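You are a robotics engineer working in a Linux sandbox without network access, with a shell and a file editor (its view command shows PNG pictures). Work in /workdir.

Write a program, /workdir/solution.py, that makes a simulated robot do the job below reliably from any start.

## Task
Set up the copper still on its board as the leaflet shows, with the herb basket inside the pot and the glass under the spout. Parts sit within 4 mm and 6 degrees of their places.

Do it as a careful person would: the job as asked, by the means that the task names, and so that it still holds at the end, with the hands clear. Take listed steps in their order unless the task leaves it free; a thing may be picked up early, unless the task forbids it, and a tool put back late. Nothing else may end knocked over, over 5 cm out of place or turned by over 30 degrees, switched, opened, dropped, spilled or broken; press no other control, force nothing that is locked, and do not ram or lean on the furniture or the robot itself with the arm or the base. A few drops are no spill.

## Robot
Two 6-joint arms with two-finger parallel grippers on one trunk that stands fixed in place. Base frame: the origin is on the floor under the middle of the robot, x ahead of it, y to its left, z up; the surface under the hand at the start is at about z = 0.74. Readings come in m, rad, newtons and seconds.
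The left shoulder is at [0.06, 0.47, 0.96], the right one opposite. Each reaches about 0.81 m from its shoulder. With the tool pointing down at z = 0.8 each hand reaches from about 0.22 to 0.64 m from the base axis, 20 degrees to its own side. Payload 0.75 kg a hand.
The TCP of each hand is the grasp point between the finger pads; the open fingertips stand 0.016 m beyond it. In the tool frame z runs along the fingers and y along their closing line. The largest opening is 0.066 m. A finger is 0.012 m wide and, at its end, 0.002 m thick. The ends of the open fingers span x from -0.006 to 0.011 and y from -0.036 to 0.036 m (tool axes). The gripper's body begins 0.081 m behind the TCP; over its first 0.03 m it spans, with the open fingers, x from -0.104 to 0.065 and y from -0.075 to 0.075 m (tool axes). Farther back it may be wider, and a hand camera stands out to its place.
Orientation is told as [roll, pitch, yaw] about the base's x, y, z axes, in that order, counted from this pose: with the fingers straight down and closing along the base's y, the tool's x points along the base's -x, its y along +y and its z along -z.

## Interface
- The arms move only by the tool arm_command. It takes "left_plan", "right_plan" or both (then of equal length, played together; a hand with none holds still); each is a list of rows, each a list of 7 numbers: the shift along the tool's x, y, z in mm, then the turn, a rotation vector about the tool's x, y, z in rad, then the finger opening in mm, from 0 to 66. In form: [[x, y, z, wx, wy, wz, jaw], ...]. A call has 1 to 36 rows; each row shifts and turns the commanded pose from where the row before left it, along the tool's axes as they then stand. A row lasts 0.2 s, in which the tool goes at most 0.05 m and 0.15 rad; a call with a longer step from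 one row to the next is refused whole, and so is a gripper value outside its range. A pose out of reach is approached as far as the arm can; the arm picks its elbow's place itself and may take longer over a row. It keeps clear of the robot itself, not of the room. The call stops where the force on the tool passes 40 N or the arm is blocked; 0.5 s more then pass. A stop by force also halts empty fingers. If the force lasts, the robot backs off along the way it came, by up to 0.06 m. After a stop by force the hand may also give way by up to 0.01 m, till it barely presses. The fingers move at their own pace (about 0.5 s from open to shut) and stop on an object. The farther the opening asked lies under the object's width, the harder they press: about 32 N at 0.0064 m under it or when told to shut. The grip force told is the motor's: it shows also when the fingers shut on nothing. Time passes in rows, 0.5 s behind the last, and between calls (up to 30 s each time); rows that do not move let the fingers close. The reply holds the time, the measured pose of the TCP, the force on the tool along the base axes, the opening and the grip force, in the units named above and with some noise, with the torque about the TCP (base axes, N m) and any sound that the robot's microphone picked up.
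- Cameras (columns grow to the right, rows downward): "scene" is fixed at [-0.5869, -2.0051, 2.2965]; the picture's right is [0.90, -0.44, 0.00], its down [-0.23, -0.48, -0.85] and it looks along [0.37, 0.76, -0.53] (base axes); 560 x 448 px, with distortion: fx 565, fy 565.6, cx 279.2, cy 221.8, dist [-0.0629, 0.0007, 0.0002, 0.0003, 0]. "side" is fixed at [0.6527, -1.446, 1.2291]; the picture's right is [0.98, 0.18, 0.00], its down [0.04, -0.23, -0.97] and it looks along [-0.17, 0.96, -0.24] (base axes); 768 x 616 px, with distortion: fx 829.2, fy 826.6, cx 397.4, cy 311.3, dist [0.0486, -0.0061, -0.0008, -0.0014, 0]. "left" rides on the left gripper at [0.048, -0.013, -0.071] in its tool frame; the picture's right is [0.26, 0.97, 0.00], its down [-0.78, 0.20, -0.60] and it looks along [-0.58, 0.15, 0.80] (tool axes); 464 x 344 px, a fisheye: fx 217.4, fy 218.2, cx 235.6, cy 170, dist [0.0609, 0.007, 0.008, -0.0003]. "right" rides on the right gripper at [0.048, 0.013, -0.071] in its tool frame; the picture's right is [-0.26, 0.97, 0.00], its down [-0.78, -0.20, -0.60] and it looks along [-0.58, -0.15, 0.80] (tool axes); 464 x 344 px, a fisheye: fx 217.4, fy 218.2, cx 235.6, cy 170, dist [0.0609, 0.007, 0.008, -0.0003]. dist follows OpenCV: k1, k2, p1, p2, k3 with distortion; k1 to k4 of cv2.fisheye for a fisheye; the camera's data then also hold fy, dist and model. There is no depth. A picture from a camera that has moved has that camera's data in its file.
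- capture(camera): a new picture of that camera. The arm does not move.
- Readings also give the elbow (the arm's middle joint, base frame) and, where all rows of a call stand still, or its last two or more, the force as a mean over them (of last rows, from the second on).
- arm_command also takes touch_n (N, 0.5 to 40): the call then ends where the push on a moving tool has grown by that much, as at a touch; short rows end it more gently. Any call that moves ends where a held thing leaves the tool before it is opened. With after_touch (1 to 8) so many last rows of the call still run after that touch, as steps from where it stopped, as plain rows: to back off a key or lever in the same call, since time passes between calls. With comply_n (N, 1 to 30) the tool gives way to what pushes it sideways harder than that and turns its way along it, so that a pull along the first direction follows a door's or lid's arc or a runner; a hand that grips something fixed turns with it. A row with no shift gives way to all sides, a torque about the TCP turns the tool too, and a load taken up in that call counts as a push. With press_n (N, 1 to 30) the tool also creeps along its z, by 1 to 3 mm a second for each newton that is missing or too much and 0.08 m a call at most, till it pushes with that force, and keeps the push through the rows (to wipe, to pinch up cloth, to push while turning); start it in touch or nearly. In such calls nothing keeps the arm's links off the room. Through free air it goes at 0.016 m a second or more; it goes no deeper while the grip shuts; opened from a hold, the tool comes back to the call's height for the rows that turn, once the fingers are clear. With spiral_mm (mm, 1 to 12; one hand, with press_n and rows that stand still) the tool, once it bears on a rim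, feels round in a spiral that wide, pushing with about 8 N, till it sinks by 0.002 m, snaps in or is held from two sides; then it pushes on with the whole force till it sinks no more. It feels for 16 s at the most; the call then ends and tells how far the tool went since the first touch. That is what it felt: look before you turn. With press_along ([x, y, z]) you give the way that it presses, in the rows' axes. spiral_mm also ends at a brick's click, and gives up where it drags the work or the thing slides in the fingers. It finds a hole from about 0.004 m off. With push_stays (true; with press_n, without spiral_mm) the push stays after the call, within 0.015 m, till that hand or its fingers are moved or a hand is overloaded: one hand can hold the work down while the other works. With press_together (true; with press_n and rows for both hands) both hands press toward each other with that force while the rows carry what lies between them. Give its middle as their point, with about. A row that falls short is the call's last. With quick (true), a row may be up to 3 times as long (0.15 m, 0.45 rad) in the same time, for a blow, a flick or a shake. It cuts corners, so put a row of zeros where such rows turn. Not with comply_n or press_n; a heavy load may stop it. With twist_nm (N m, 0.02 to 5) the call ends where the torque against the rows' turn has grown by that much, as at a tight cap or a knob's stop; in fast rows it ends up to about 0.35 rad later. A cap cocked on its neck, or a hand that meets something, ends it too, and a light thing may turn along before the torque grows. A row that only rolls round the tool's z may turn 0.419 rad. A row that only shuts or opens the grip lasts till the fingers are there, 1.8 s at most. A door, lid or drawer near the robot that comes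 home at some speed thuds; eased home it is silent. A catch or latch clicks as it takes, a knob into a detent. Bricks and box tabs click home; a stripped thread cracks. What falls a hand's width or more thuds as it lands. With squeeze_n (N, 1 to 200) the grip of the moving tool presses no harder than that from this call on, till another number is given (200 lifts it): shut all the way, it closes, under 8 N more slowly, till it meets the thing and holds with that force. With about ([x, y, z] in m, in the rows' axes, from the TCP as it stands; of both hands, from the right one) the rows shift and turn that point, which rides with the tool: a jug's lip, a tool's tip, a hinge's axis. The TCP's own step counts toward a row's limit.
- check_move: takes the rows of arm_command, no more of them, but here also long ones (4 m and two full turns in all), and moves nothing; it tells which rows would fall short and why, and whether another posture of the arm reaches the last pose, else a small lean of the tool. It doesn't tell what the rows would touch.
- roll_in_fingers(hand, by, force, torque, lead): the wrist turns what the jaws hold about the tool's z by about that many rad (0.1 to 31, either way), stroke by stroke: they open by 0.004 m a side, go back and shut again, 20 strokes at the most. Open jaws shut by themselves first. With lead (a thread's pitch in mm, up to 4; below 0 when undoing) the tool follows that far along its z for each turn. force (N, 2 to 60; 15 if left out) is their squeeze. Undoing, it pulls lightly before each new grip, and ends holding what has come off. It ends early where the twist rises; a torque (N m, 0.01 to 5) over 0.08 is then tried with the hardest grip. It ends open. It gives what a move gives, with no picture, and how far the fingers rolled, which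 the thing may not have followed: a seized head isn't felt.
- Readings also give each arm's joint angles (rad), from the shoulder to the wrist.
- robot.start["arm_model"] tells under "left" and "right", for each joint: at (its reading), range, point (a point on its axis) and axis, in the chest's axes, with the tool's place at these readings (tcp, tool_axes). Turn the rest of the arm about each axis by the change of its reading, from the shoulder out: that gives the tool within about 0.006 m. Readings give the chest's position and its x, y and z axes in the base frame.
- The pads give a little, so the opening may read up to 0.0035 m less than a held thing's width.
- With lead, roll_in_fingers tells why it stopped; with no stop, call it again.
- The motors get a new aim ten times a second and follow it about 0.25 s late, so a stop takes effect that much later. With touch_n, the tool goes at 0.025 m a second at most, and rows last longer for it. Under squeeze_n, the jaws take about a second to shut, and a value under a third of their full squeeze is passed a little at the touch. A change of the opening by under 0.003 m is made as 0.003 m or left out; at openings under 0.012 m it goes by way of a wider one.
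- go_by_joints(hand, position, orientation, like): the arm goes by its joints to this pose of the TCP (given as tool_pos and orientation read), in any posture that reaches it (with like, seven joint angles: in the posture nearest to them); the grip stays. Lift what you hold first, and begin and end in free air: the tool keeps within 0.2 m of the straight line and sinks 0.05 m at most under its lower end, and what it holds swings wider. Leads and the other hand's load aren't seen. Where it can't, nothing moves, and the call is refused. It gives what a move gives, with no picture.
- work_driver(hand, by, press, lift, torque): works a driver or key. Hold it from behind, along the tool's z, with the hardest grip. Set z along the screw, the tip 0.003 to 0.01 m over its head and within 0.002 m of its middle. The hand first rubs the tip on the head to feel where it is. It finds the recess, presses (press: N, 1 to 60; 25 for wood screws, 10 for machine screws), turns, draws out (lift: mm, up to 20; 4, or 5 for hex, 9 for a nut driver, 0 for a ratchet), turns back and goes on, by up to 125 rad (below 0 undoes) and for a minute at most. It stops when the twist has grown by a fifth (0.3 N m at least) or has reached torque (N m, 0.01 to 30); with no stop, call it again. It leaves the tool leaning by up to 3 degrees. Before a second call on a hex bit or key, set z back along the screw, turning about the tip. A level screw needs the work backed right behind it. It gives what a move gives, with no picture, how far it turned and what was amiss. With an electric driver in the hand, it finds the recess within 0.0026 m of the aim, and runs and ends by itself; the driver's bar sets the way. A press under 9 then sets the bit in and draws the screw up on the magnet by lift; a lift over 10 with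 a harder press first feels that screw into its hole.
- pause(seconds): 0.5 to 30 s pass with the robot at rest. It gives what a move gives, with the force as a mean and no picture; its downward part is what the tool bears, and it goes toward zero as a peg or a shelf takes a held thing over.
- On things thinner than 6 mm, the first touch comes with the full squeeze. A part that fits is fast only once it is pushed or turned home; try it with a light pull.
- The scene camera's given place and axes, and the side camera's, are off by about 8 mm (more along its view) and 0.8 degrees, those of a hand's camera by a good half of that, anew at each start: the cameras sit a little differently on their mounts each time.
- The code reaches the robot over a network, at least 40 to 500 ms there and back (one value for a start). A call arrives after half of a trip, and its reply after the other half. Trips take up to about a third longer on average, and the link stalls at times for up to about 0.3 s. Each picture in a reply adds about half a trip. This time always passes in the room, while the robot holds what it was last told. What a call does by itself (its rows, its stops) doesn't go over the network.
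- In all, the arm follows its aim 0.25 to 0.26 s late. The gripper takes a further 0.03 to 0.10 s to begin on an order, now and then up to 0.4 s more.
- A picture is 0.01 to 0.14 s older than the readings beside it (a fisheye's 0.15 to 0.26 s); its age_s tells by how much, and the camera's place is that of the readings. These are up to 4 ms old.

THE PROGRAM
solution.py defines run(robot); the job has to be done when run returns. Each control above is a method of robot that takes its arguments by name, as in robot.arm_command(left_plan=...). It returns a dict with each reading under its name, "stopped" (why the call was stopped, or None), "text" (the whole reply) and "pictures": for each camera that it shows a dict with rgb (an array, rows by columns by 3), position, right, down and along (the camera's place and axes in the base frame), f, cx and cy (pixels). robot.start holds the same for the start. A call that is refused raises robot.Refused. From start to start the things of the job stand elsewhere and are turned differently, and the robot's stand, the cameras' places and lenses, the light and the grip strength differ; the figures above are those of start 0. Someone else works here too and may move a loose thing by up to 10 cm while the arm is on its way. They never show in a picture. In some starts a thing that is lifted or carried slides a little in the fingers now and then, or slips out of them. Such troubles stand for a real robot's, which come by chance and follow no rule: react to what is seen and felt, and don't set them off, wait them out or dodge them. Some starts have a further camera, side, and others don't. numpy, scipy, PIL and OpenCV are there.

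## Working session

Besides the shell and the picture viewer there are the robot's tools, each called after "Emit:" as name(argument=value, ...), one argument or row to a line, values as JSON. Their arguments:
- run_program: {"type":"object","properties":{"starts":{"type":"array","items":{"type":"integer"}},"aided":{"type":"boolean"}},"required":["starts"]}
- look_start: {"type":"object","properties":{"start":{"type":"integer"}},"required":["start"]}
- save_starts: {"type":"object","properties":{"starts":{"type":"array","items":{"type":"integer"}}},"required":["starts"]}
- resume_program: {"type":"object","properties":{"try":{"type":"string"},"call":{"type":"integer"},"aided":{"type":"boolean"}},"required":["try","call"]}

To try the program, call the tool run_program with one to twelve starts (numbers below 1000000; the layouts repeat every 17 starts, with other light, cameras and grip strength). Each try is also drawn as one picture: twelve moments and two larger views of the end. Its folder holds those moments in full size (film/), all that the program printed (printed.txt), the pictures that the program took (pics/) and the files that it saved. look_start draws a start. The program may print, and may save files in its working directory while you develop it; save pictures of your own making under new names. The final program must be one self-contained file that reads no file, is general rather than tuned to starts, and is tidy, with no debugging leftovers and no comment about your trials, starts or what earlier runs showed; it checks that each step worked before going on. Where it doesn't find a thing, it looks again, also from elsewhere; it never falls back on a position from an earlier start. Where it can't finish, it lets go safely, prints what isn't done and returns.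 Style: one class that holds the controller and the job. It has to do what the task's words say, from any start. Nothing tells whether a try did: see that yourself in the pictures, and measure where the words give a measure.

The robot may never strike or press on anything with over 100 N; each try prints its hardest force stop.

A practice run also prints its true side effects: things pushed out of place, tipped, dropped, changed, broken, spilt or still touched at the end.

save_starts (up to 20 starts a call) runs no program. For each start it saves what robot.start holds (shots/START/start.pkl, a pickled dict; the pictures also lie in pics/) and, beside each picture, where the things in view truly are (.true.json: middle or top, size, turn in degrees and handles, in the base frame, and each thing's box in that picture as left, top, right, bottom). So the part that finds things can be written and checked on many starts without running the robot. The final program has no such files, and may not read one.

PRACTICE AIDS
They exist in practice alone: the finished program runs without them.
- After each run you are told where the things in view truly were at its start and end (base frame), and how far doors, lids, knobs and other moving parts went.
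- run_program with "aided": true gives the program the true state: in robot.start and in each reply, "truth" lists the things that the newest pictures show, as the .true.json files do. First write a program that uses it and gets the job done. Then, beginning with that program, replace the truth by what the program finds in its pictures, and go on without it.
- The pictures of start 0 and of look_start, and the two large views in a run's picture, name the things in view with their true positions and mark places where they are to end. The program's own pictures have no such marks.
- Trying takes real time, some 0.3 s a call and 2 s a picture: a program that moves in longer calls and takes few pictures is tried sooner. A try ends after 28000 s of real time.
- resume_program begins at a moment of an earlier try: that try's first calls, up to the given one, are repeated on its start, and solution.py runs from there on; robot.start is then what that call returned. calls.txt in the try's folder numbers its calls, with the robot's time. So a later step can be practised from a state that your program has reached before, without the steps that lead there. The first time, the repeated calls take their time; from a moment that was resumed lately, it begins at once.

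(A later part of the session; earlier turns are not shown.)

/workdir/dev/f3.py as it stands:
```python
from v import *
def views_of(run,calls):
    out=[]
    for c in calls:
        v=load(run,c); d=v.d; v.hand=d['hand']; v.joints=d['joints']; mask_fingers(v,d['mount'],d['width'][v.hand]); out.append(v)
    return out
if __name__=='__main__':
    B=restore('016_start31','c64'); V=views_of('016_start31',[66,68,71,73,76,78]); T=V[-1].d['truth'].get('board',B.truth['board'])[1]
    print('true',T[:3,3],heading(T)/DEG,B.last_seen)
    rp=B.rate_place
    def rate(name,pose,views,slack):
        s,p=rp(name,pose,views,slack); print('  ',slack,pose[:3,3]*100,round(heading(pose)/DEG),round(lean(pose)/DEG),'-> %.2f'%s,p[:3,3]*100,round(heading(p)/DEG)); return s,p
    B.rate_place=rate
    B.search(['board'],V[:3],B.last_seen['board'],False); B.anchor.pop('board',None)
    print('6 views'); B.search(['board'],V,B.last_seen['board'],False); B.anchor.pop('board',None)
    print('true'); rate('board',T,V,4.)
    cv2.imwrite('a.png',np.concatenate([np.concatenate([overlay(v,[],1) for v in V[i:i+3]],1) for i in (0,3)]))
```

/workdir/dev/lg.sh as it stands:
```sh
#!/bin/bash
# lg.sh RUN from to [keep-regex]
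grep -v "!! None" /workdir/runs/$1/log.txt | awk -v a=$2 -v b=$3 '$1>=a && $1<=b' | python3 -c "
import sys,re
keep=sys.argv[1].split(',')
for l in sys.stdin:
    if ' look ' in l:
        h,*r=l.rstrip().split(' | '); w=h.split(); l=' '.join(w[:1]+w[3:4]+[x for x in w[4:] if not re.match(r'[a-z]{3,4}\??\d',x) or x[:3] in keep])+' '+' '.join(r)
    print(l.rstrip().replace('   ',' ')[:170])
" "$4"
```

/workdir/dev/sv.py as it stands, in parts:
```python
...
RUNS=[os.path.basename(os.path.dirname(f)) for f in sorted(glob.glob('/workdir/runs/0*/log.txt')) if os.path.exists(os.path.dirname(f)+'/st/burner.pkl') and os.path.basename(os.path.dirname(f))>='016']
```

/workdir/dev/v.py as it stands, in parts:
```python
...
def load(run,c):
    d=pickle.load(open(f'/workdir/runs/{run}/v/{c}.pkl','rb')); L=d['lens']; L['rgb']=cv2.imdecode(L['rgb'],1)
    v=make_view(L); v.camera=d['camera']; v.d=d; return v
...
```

```bash
cd /workdir/runs; ls | wc -l; ls | cut -c1-3 | uniq -c | tr '\n' ' '; echo; python3 - <<'E'
import glob,re,os,collections
n=0;C=collections.Counter()
for r in sorted(glob.glob('0[1-3]*')):
    f=r+'/log.txt'
    if not os.path.exists(f): continue
    L=open(f).read(); n+=1
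    for m in re.finditer(r'^(\d+) t(\d+)\s+MOVED board \(([-\d.]+) ([-\d.]+) ([-\d.]+)\) yaw (\S+)',L,re.M):
        if abs(float(m[3]))+abs(float(m[4]))>15: print(r,m[0],open(r+'/printed.txt').read().strip().split('\n')[-1])
print(n)
E
echo; for r in 02[4-9]* 03*; do l=$(grep -c "The still is set up" $r/printed.txt); if [ $l = 0 ]; then echo "$r $(grep -v home: $r/printed.txt | tail -2 | cut -c1-110 | tr '\n' '|')"; fi; done; for r in 02[4-9]* 03*; do grep -h "held thing left" $r/printed.txt | awk '{print $4}'; done | sort | uniq -c; ls -d 02[4-9]* 03* | wc -l
```

```text
178
      1 002       1 003       1 004       2 005       2 006       1 007       6 008       8 009       1 010       2 011       4 012       1 013       4 014       4 015       8 016       1 017       4 018       1 019       1 020       1 021       8 022       8 023       8 024       8 025       8 026      12 027       1 028       1 029       8 030       8 031       8 032       6 033       8 034       8 035       8 036       8 037       8 038 
016_start31 48 t152    MOVED board (-58.0 24.0 0.0) yaw -1.0 home: 0 wall 710
016_start31 60 t186    MOVED board (-7.0 -18.0 0.0) yaw 0.0 home: 0 wall 710
026_start73 64 t170    MOVED board (9.0 -81.0 0.0) yaw 0.0 home: 9 wall 1594
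032_start144 62 t160    MOVED board (-44.0 79.0 0.0) yaw -2.0 home: 9 wall 1298
038_start211 63 t160    MOVED board (50.0 -3.0 0.0) yaw 0.0 home: 5 wall 3015
038_start222 65 t165    MOVED board (-3.0 77.0 0.0) yaw 0.0 home: 9 wall 1210
117

024_start48 Giving up: the head or its seat is nowhere to be seen|Not in place: head, glass, cooler, pipe, thermometer|
024_start49 Giving up: the head cannot be brought to its place|Not in place: head, glass, cooler, pipe, thermometer|
024_start52 Giving up: the trivet cannot be brought to its place|Not in place: trivet, pot, basket, head, glass, cooler, pipe, thermometer|
025_start56 Giving up: the trivet cannot be brought to its place|Not in place: trivet, pot, basket, head, glass, cooler, pipe, thermometer|
025_start57 Giving up: the head cannot be brought to its place|Not in place: head, glass, cooler, pipe, thermometer|
025_start60 Giving up: the pipe cannot be brought to its place|Not in place: pipe, thermometer|
025_start62 Giving up: the trivet or its seat is nowhere to be seen|Not in place: trivet, pot, basket, head, glass, cooler, pipe, thermometer|
026_start107 Giving up: the thermometer cannot be brought to its place|Not in place: thermometer|
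026_start68 Giving up: the basket cannot be brought to its place|Not in place: basket, head, glass, cooler, pipe, thermometer|
026_start77 Giving up: the cooler cannot be brought to its place|Not in place: cooler, pipe, thermometer|
026_start90 Giving up: the pipe or its seat is nowhere to be seen|Not in place: pipe, thermometer|
027_start103 
027_start106 
027_start109 
027_start124 Giving up: the basket or its seat is nowhere to be seen|Not in place: basket, head, pipe, thermometer|
028_start124 take left l [ 699.   249.3 1095.1] r [ 551.2 -249.9 1080.5] None|back left l [ 588.7  249.5 1089.5] r [ 551.2 -249.9 1080.5] None|
029_start124 far left [ 534.1 -254.7 1105.2] None|far left [ 534.  -253.8 1105.7] None|
031_start131 Giving up: the basket cannot be brought to its place|Not in place: basket, head, glass, cooler, pipe, thermometer|
032_start139 Trouble with the thermometer: no hand can bring the thermometer to its place|Trouble with the thermometer: no hand can bring the thermometer to its place|
035_start208 Giving up: the trivet or its seat is not to be seen within reach|Not in place: trivet, pot, basket, head, glass, cooler, pipe, thermometer|
038_start211 Trouble with the glass: no hand can bring the glass to its place|Trouble with the glass: no hand can bring the glass to its place|
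038_start217 Trouble with the pipe: no hand can bring the pipe to its place|Trouble with the pipe: no hand can bring the pipe to its place|
      5 basket:
      4 burner:
      3 cooler:
      7 pipe:
      5 pot:
      3 trivet:
108
```

```bash
cd /workdir; grep "PLUMB" runs/033*/log.txt runs/036*/log.txt | cut -d/ -f2- | sed 's/log.txt//'; dev/lg.sh 038_start218 525 841 the | grep -v "FAIL\|jaw\|INSP" | awk '/PICK|LOWER|LET_GO|PLUMB|watch/ || (/seat/ && prev ~ /LOWER|LOW2/) {print} {if ($0 ~ /LOWER/) prev="LOWER"; else if ($0 ~ /PLUMB|PRE/) prev=""}' | cut -c1-150 | head -130
```

```text
033_start115/:488 t851 PLUMB lean 0.5 off 0.1 true 0 home True
033_start115/:545 t960 PLUMB lean 3.6 off 1.2 true 3 home True
033_start115/:601 t1046 PLUMB lean 6.5 off 2.9 true 7 home False
033_start115/:652 t1123 PLUMB lean 5.0 off 2.2 true 5 home True
033_start115/:705 t1203 PLUMB lean 4.4 off 2.4 true 4 home True
033_start135/:488 t982 PLUMB lean 0.3 off 0.7 true 0 home True
033_start135/:555 t1117 PLUMB lean 0.1 off 0.4 true 0 home True
033_start135/:619 t1225 PLUMB lean 0.9 off 0.9 true 0 home True
033_start135/:665 t1309 PLUMB lean 0.4 off 0.5 true 0 home True
033_start135/:713 t1392 PLUMB lean 0.3 off 0.6 true 0 home True
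033_start139/:510 t999 PLUMB lean 5.3 off 3.0 true 5 home False
033_start139/:564 t1099 PLUMB lean 4.8 off 1.8 true 4 home False
033_start139/:622 t1194 PLUMB lean 2.9 off 1.7 true 3 home True
033_start139/:682 t1312 PLUMB lean 1.6 off 0.7 true 0 home True
033_start139/:728 t1399 PLUMB lean 3.9 off 3.5 true 4 home False
033_start139/:819 t1530 PLUMB lean 2.3 off 1.5 true 2 home True
033_start139/:893 t1650 PLUMB lean 5.9 off 2.6 true 6 home True
033_start151/:528 t846 PLUMB lean 4.7 off 2.2 true 5 home False
033_start151/:583 t923 PLUMB lean 4.8 off 2.0 true 4 home False
033_start151/:630 t998 PLUMB lean 5.1 off 2.9 true 4 home False
033_start151/:714 t1113 PLUMB lean 0.6 off 0.9 true 0 home True
033_start151/:786 t1233 PLUMB lean 5.3 off 2.7 true 6 home True
033_start151/:839 t1312 PLUMB lean 6.7 off 3.1 true 7 home False
033_start151/:894 t1393 PLUMB lean 6.1 off 3.0 true 6 home False
033_start151/:945 t1473 PLUMB lean 4.4 off 3.0 true 5 home False
033_start151/:1013 t1570 PLUMB lean 0.8 off 0.8 true 0 home True
033_start160/:543 t1082 PLUMB lean 0.9 off 0.5 true 0 home True
033_start160/:605 t1208 PLUMB lean 5.5 off 2.3 true 5 home True
033_start160/:649 t1282 PLUMB lean 2.4 off 1.9 true 3 home True
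033_start160/:695 t1361 PLUMB lean 0.6 off 0.5 true 0 home True
033_start160/:756 t1461 PLUMB lean 3.5 off 1.8 true 3 home True
033_start161/:524 t951 PLUMB lean 3.5 off 2.3 true 4 home False
033_start161/:576 t1031 PLUMB lean 0.3 off 1.6 true 0 home True
033_start161/:640 t1150 PLUMB lean 1.1 off 0.9 true 0 home True
033_start161/:696 t1231 PLUMB lean 3.1 off 1.9 true 3 home True
033_start161/:740 t1299 PLUMB lean 0.5 off 1.1 true 0 home True
033_start161/:797 t1382 PLUMB lean 3.8 off 2.0 true 3 home True
036_start204/:487 t1002 PLUMB lean 6.0 off 2.3 true 6 home False
036_start204/:529 t1067 PLUMB lean 1.3 off 0.3 true 0 home True
036_start207/:530 t966 PLUMB lean 0.4 off 0.5 true 0 home True
036_start208/:555 t1146 PLUMB lean 3.0 off 1.1 true 2 home True
036_start209/:521 t1006 PLUMB lean 0.4 off 0.4 true 0 home True
036_start211/:520 t977 PLUMB lean 4.1 off 2.3 true 4 home True
036_start212/:488 t955 PLUMB lean 1.2 off 0.8 true 0 home True
036_start213/:486 t1035 PLUMB lean 0.1 off 0.5 true 0 home True
036_start214/:445 t1075 PLUMB lean 0.8 off 0.5 true 0 home True
525 t891 PICK right thermometer tilt 45 at (0.0 0.0 36.5) from (69.7 -44.4 74.0) q (-0.1 0.9 1.2 1.0 0.6 -1.5)
545 t938 watch az -111 dip -10 d 0.21
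552 t953 watch az -11 dip 1 d 0.21
556 t956 LOWER right thermometer
558 r ther87 grip (-0.0 0.4 37.3) w32.2 seat (-0.7 -0.7 13.6) lean 0.3 true z1048 tilt 0 d(-1.1 -3.8 1.9)
559 l ther87 grip (0.2 0.6 37.2) w32.2 seat (-0.8 -0.9 13.6) lean 0.2 true z1048 tilt 0 d(-1.2 -4.0 1.9)
561 r ther85 grip (-0.2 0.3 37.4) w32.2 seat (-0.8 0.6 5.7) lean 0.4 true z1040 tilt 1 d(-1.3 -3.5 2.0)
562 l ther91 grip (-0.1 0.4 37.4) w32.2 seat (-0.7 0.6 5.6) lean 0.1 true z1040 tilt 0 d(-1.3 -3.5 2.0)
564 r ther80 grip (-0.3 0.3 37.4) w32.2 seat (-0.7 -0.7 1.6) lean 0.3 true z1036 tilt 1 d(-1.4 -3.9 1.9)
565 l ther88 grip (-0.3 0.4 37.4) w32.2 seat (-0.6 -0.7 1.5) lean 0.2 true z1036 tilt 1 d(-0.4 -3.9 1.9)
565 t962 LET_GO right thermometer
567 r ther85 seat (0.1 -0.3 1.4) lean 4.5 true z1036 tilt 5 d(-3.7 -3.5 1.7)
569 r ther77 seat (-0.0 0.1 0.9) lean 5.8 true z1036 tilt 5 d(-3.6 -3.1 1.1)
570 l ther88 seat (-0.5 -0.4 0.9) lean 6.1 true z1036 tilt 5 d(-4.1 -3.6 1.2)
572 t973 watch az 82 dip 1 d 0.12
574 t976 watch az -11 dip -14 d 0.14
574 t976 PLUMB lean 5.6 off 2.8 true 5 home False
574 t976 PICK right thermometer tilt 48 at (0.0 0.0 36.5) from (47.5 -5.8 103.7) q (0.8 0.3 1.3 0.1 0.7 -0.1)
592 t1015 watch az 8 dip 2 d 0.32
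599 t1033 watch az -96 dip 4 d 0.21
608 t1040 LOWER right thermometer
610 r ther84 grip (-0.1 0.5 38.4) w32.2 seat (-0.9 0.5 13.1) lean 0.1 true z1050 tilt 1 d(-2.3 -3.7 -0.6)
611 l ther75 grip (0.0 0.6 38.3) w32.2 seat (-0.9 0.5 13.4) lean 0.3 true z1050 tilt 1 d(-3.3 -3.7 -0.4)
613 r ther86 grip (-0.2 0.5 38.3) w32.2 seat (-0.8 0.1 7.2) lean 0.4 true z1043 tilt 1 d(-2.2 -4.1 0.4)
614 l ther84 grip (0.1 0.7 38.3) w32.2 seat (-1.1 0.1 7.3) lean 0.2 true z1044 tilt 1 d(-2.5 -4.1 -0.5)
616 r ther85 grip (-0.4 0.2 38.4) w32.2 seat (0.7 1.4 -0.2) lean 0.6 true z1036 tilt 1 d(-2.7 -4.8 0.1)
617 l ther82 grip (0.0 0.4 38.3) w32.2 seat (0.2 1.3 -0.1) lean 0.5 true z1036 tilt 1 d(-3.1 -4.9 0.2)
617 t1046 LET_GO right thermometer
619 r ther88 seat (-0.1 0.8 0.9) lean 5.1 true z1036 tilt 6 d(-2.5 -3.3 1.1)
621 r ther76 seat (-0.0 0.9 0.7) lean 5.0 true z1036 tilt 6 d(-2.4 -3.2 0.9)
622 l ther81 seat (-0.5 0.8 0.7) lean 4.9 true z1036 tilt 6 d(-2.8 -3.3 0.9)
624 t1055 watch az -23 dip 1 d 0.12
626 t1058 watch az -96 dip -10 d 0.15
626 t1058 PLUMB lean 6.3 off 2.6 true 6 home False
626 t1058 PICK right thermometer tilt 51 at (0.0 0.0 36.5) from (47.6 -5.6 103.7) q (0.8 0.2 1.4 0.1 0.6 -0.2)
642 t1093 watch az 8 dip 2 d 0.26
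648 t1107 watch az -71 dip 1 d 0.17
662 t1119 LOWER right thermometer
664 r ther86 grip (-0.5 -0.7 37.0) w32.5 seat (1.0 -0.6 15.5) lean 0.3 true z1051 tilt 1 d(-2.2 -4.7 0.8)
665 l ther84 grip (-0.4 -0.6 37.0) w32.5 seat (0.9 -0.7 15.5) lean 0.4 true z1051 tilt 1 d(-2.3 -4.7 0.8)
667 r ther89 grip (-0.6 -0.9 37.0) w32.5 seat (0.8 -0.3 7.1) lean 0.2 true z1042 tilt 0 d(-2.5 -4.4 1.4)
668 l ther88 grip (-0.5 -0.7 37.0) w32.5 seat (0.5 -0.5 7.1) lean 0.3 true z1042 tilt 0 d(-2.8 -4.5 1.3)
670 r ther87 grip (-0.7 -0.9 37.0) w32.5 seat (0.5 -1.1 6.0) lean 0.0 true z1041 tilt 0 d(-1.7 -4.1 1.3)
671 l ther88 grip (-0.5 -0.7 37.0) w32.5 seat (0.0 -1.3 6.0) lean 0.3 true z1041 tilt 0 d(-3.2 -4.3 1.3)
671 t1125 LET_GO right thermometer
673 r ther89 seat (0.3 -1.1 1.0) lean 4.5 true z1036 tilt 5 d(-2.9 -5.1 1.2)
675 r ther75 seat (0.4 -1.2 0.8) lean 5.2 true z1036 tilt 5 d(-2.8 -5.3 1.1)
676 l ther87 seat (0.6 -1.1 0.8) lean 4.8 true z1036 tilt 5 d(-2.6 -5.2 1.1)
678 t1135 watch az -3 dip -14 d 0.14
680 t1137 watch az -96 dip -10 d 0.14
680 t1137 PLUMB lean 5.2 off 2.3 true 5 home False
680 t1137 PICK right thermometer tilt 48 at (0.0 0.0 36.5) from (47.6 -5.8 103.7) q (0.8 0.3 1.3 0.1 0.7 -0.2)
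702 t1178 watch az -97 dip 18 d 0.26
709 t1193 watch az -6 dip -10 d 0.21
712 t1194 LOWER right thermometer
714 r ther83 grip (-0.5 -0.5 38.6) w32.5 seat (1.1 -0.1 13.9) lean 0.1 true z1049 tilt 0 d(-2.0 -3.3 1.1)
715 l ther90 grip (-0.5 -0.3 38.5) w32.5 seat (1.0 -0.2 14.0) lean 0.3 true z1049 tilt 0 d(-2.1 -3.3 1.2)
717 r ther82 grip (-0.6 -0.8 38.6) w32.5 seat (-1.0 0.1 6.3) lean 0.5 true z1042 tilt 0 d(-2.2 -4.1 0.5)
718 l ther92 grip (-0.5 -0.6 38.6) w32.5 seat (-1.1 0.0 6.4) lean 0.3 true z1042 tilt 0 d(-2.2 -4.1 0.6)
720 r ther83 grip (-0.6 -0.8 38.6) w32.5 seat (-0.7 -0.5 1.6) lean 0.6 true z1037 tilt 0 d(-1.8 -3.6 0.8)
721 l ther89 grip (-0.6 -0.7 38.6) w32.5 seat (-0.7 -0.4 1.6) lean 0.4 true z1037 tilt 0 d(-0.8 -3.6 0.9)
721 t1200 LET_GO right thermometer
723 r ther77 seat (-0.6 0.8 1.8) lean 4.5 true z1036 tilt 5 d(-3.7 -3.5 2.0)
725 r ther78 seat (-0.5 0.3 1.4) lean 4.4 true z1036 tilt 5 d(-3.7 -4.0 1.6)
726 l ther93 seat (-0.7 0.0 1.1) lean 5.8 true z1036 tilt 5 d(-3.8 -4.2 1.3)
728 t1210 watch az 67 dip 1 d 0.12
730 t1213 watch az -21 dip -10 d 0.15
730 t1213 PLUMB lean 4.7 off 2.5 true 5 home False
730 t1213 PICK right thermometer tilt 48 at (0.0 0.0 36.5) from (47.6 -5.8 103.7) q (0.8 0.3 1.3 0.1 0.7 -0.1)
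752 t1253 watch az -111 dip -10 d 0.26
757 t1267 watch az -21 dip 4 d 0.21
764 t1271 LOWER right thermometer
766 r ther81 grip (-0.6 -1.3 37.1) w32.2 seat (0.1 0.5 13.4) lean 0.4 true z1049 tilt 1 d(-1.0 -3.7 0.6)
767 l ther94 grip (-0.6 -1.1 37.0) w32.2 seat (0.0 0.3 13.5) lean 0.4 true z1049 tilt 1 d(-1.1 -3.9 0.7)
769 r ther82 grip (-0.4 -1.1 37.1) w32.2 seat (-1.0 1.0 8.3) lean 0.3 true z1044 tilt 1 d(-1.2 -4.2 0.5)
770 l ther93 grip (-0.4 -0.9 37.0) w32.2 seat (-1.2 0.8 8.5) lean 0.3 true z1044 tilt 1 d(-1.3 -4.4 0.7)
772 r ther85 grip (-0.3 -0.7 37.0) w32.2 seat (-0.4 1.0 2.4) lean 0.3 true z1038 tilt 1 d(-1.6 -4.2 0.7)
773 l ther95 grip (-0.3 -0.7 37.0) w32.2 seat (-0.5 0.9 2.5) lean 0.3 true z1038 tilt 1 d(-1.7 -4.3 0.7)
773 t1278 LET_GO right thermometer
775 r ther84 seat (0.2 0.9 0.8) lean 4.0 true z1036 tilt 4 d(-3.0 -4.3 1.1)
777 r ther78 seat (-0.0 0.6 0.9) lean 3.9 true z1036 tilt 4 d(-3.3 -4.5 1.1)
778 l ther94 seat (-0.3 0.3 0.7) lean 4.6 true z1036 tilt 4 d(-3.5 -4.9 0.9)
780 t1287 watch az 67 dip 1 d 0.12
782 t1289 watch az -21 dip -10 d 0.14
782 t1289 PLUMB lean 2.1 off 2.5 true 4 home False
782 t1289 PICK right thermometer tilt 51 at (0.0 0.0 36.5) from (47.7 -5.7 103.7) q (0.8 0.3 1.4 0.1 0.6 -0.1)
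806 t1333 watch az -86 dip 16 d 0.17
812 t1345 watch az -7 dip 2 d 0.21
823 t1356 LOWER right thermometer
825 r ther81 grip (-0.4 -0.7 40.3) w32.2 seat (1.0 0.8 11.5) lean 0.5 true z1047 tilt 0 d(-2.2 -4.4 0.7)
826 l ther93 grip (-0.3 -0.2 40.3) w32.2 seat (0.8 0.3 11.6) lean 0.5 true z1047 tilt 0 d(-2.5 -4.8 0.8)
828 r ther75 grip (-0.4 -0.4 40.3) w32.2 seat (0.6 -0.8 3.6) lean 0.8 true z1039 tilt 0 d(-2.6 -5.0 0.8)
829 l ther92 grip (-0.4 -0.4 40.3) w32.2 seat (0.6 -0.8 3.7) lean 0.6 true z1039 tilt 0 d(-2.6 -5.0 1.0)
831 r ther79 grip (-0.4 -0.5 40.2) w32.2 seat (0.4 0.6 1.2) lean 0.4 true z1037 tilt 1 d(-1.9 -4.5 0.4)
832 l ther90 grip (-0.3 -0.2 40.1) w32.2 seat (0.3 0.4 1.3) lean 0.3 true z1037 tilt 1 d(-2.0 -4.8 0.5)
832 t1362 LET_GO right thermometer
834 r ther81 seat (0.0 0.2 0.3) lean 0.8 true z1036 tilt 0 d(-2.2 -4.9 0.5)
836 r ther83 seat (-0.4 0.8 0.9) lean 1.7 true z1036 tilt 0 d(-2.6 -4.4 1.1)
837 l ther87 seat (-0.5 0.3 0.7) lean 1.9 true z1036 tilt 0 d(-2.7 -4.8 0.9)
839 t1371 watch az 67 dip 1 d 0.12
841 t1373 watch az -26 dip -14 d 0.15
841 t1373 PLUMB lean 0.7 off 1.5 true 0 home True
```

```bash
cd /workdir/dev; export OMP_NUM_THREADS=1 OPENBLAS_NUM_THREADS=1; cat > z43.py <<'E'
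from sv import *
import re,glob
n=0
for run in RUNS:
    f=f'/workdir/runs/{run}/log.txt'
    if run<'009' or not os.path.exists(f): continue
    L=open(f).read(); n+=1
    for m in re.finditer(r'^(\d+) t(\d+)\s+MOVED (\w+) \(([-\d.]+) ([-\d.]+) ([-\d.]+)\) yaw (\S+)( tilt (\S+))?',L,re.M):
        d=np.array([float(m[4]),float(m[5])])
        if 40<np.hypot(*d)<110 and abs(float(m[6]))<2 and abs(float(m[7]))<3:
            try: t=pickle.load(open(f'/workdir/runs/{run}/v/{m[1]}.pkl','rb'))['truth'][m[3]][0]['centre']
            except Exception: t=None
            print(run,m[1],m[3],d,round(np.hypot(*d)),t,t and round(min(np.hypot(t[0]-.06,abs(t[1])-.47),9),2))
print(n)
E
python z43.py; cat sv.py | head -30; head -c 600 f1.py; echo; head -c 900 f4.py
```

```text
016_start19 143 pot [-15. -88.] 89 [0.366, 0.11, 0.792] 0.47
016_start21 50 burner [-54. -13.] 56 [0.528, 0.17, 0.761] 0.56
016_start25 50 burner [94.  5.] 94 [0.487, 0.26, 0.761] 0.48
016_start31 48 board [-58.  24.] 63 [0.397, -0.106, 0.798] 0.5
018_start21 163 pot [55.  4.] 55 [0.472, 0.264, 0.792] 0.46
022_start26 92 head [ 62. -29.] 68 [0.638, 0.301, 0.791] 0.6
022_start33 107 pot [77. 41.] 87 [0.553, 0.236, 0.792] 0.55
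024_start50 90 pot [44. 28.] 52 [0.52, 0.223, 0.792] 0.52
024_start58 419 cooler [-17.  58.] 60 [0.325, -0.257, 0.788] 0.34
026_start68 170 basket [66. -7.] 66 [0.813, 0.351, 0.772] 0.76
026_start72 48 head [ 32. -50.] 59 [0.616, 0.245, 0.791] 0.6
026_start73 64 board [  9. -81.] 81 [0.555, -0.041, 0.798] 0.66
026_start77 347 cooler [-22.  83.] 86 [0.445, -0.408, 0.788] 0.39
027_start104 50 burner [ 28. -59.] 65 [0.329, -0.046, 0.761] 0.5
027_start105 72 head [  2. -56.] 56 [0.422, -0.011, 0.791] 0.58
031_start126 127 pot [81. -6.] 81 [0.675, 0.268, 0.792] 0.65
031_start130 260 glass [ -6. -80.] 80 [0.655, -0.365, 0.767] 0.6
031_start131 50 burner [  7. -52.] 52 [0.379, 0.212, 0.761] 0.41
032_start137 315 cooler [43. 71.] 83 [0.427, -0.359, 0.788] 0.38
032_start143 311 cooler [ -9. -65.] 66 [0.333, -0.38, 0.788] 0.29
032_start144 62 board [-44.  79.] 90 [0.398, 0.074, 0.798] 0.52
032_start151 119 head [-49.  15.] 51 [0.583, -0.013, 0.791] 0.69
036_start204 48 pot [-25.  83.] 87 [0.494, 0.419, 0.792] 0.44
036_start209 250 glass [-63. -32.] 71 [0.286, -0.144, 0.767] 0.4
036_start211 181 basket [-48. -54.] 72 [0.423, 0.292, 0.772] 0.4
038_start211 63 board [50. -3.] 50 [0.601, 0.067, 0.798] 0.67
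038_start218 409 cooler [-87.  38.] 95 [0.43, -0.402, 0.788] 0.38
038_start222 65 board [-3. 77.] 77 [0.452, 0.022, 0.798] 0.6
99
# offline replay of the first survey of a run
from q2 import *
import json,os,re
def survey_views(run):
    d=f'/workdir/runs/{run}'; end=int(re.search(r'^(\d+) t\d+ =====',open(d+'/log.txt').read(),re.M)[1])
    n=sum('capture' in l for l in open(d+'/calls.txt').readlines()[:end]); out=[]
    for f in sorted(glob.glob(d+'/pics/*_left.png')+glob.glob(d+'/pics/*_right.png'),key=lambda f:int(os.path.basename(f).split('_')[0]))[2:2+n]:
        L=json.load(open(f[:-3]+'json')); L['rgb']=cv2.imread(f)[...,::-1].copy(); out.append((os.path.basename(f)[:-4].split('_')[1],L))
    return out
def fresh(run,change=None):
    B=state(run,'burner'); B.anchor={}; B.held_by={}; B.clarity={}; B.last_seen={}; B.unproven=set(); B.mirages={n:[] for n in SHAPES}; B.forget(); parked=dict(B.joints); views=[]
    for hand,L in survey_views(run):
        if change: L['rgb']=change(hand,L['rgb'])
        v=make_view(L); v.hand=hand; v.joints={**parked,hand:joints_for(hand,camera_frame(L)@inverse(B.rated_mount[hand]))}; views.append(v)
    return B,views
def sense(run,change=None):
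    B,views=fresh(run,change); B.make_sense(views,[v for h in HANDS for v in [v for v in views if v.hand==h][:3]]); return B,views
def errors(B,run):
    T=layout(int(run.split('start')[1])%17); b=B.pose('board')@inverse(T['board']); out={}
    for n in COLOUR_OF:
        if n in T: out[n]=np.linalg.norm((B.pose(n)-T[n])[:2,3])*1e3 if n in B.anchor else np.inf
    return out
RUNS=[os.path.basename(os.path.dirname(f)) for f in sorted(glob.glob('/workdir/runs/0*/log.txt')) if os.path.exists(os.path.dirname(f)+'/st/burner.pkl') and os.path.basename(os.path.dirname(f))>='016']
from lib import *
import lib
from scipy.optimize import least_squares
sets=[]
for run in ('006_start3','006_start12'):
    out=pickle.load(open(f'runs/{run}/out.pkl','rb'))
    for h in HANDS: sets.append((h,[(make_view(o[3]['pictures'][h]),o[2][h+'_grip_width']) for o in out if o[0]=='pic' and o[1]==h][:5]))
for s in range(17):
    st=pickle.load(open(f'shots/{s}/start.pkl','rb'))
    for h in HANDS: sets.append((h,[(make_view(st['pictures'][h]),.066)]))
E=np.array(FINGER_EDGES,float); E0=E.copy(); M=[]
for h,L in sets:
    f=fit_shape(L[0][0],finger_edges(L[0][1]),inverse(MOUNT[h]),carried(i
from f3 import *
run,tag,tag2,n=sys.argv[1:5]
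L=restore(run,tag).pose(n); B=restore(run,tag2); V=views_of(run,sys.argv[5].split(',')); T=[v.d['truth'][n][1] for v in V if n in v.d['truth']][-1]
B.anchor.pop(n,None); B.last_seen={n:L}
print(run,n,'true',T[:3,3]*100,heading(T)/DEG,'last',L[:3,3]*100)
po=B.places_of
def places(*a):
    for b,need,s,p in po(*a):
        if s>need-.05: print('   bonus %.2f need %.2f support %.2f'%(b,need,s),p[:3,3]*100,round(heading(p)/DEG),round(lean(p)/DEG))
        yield b,need,s,p
B.places_of=places; t=time.time()
B.search([n],V,apply(L,middle_of(n)),True); print('  ->',B.pose(n)[:3,3]*100,heading(B.pose(n))/DEG,lean(B.pose(n))/DEG,'%.0fs'%(time.time()-t))
```

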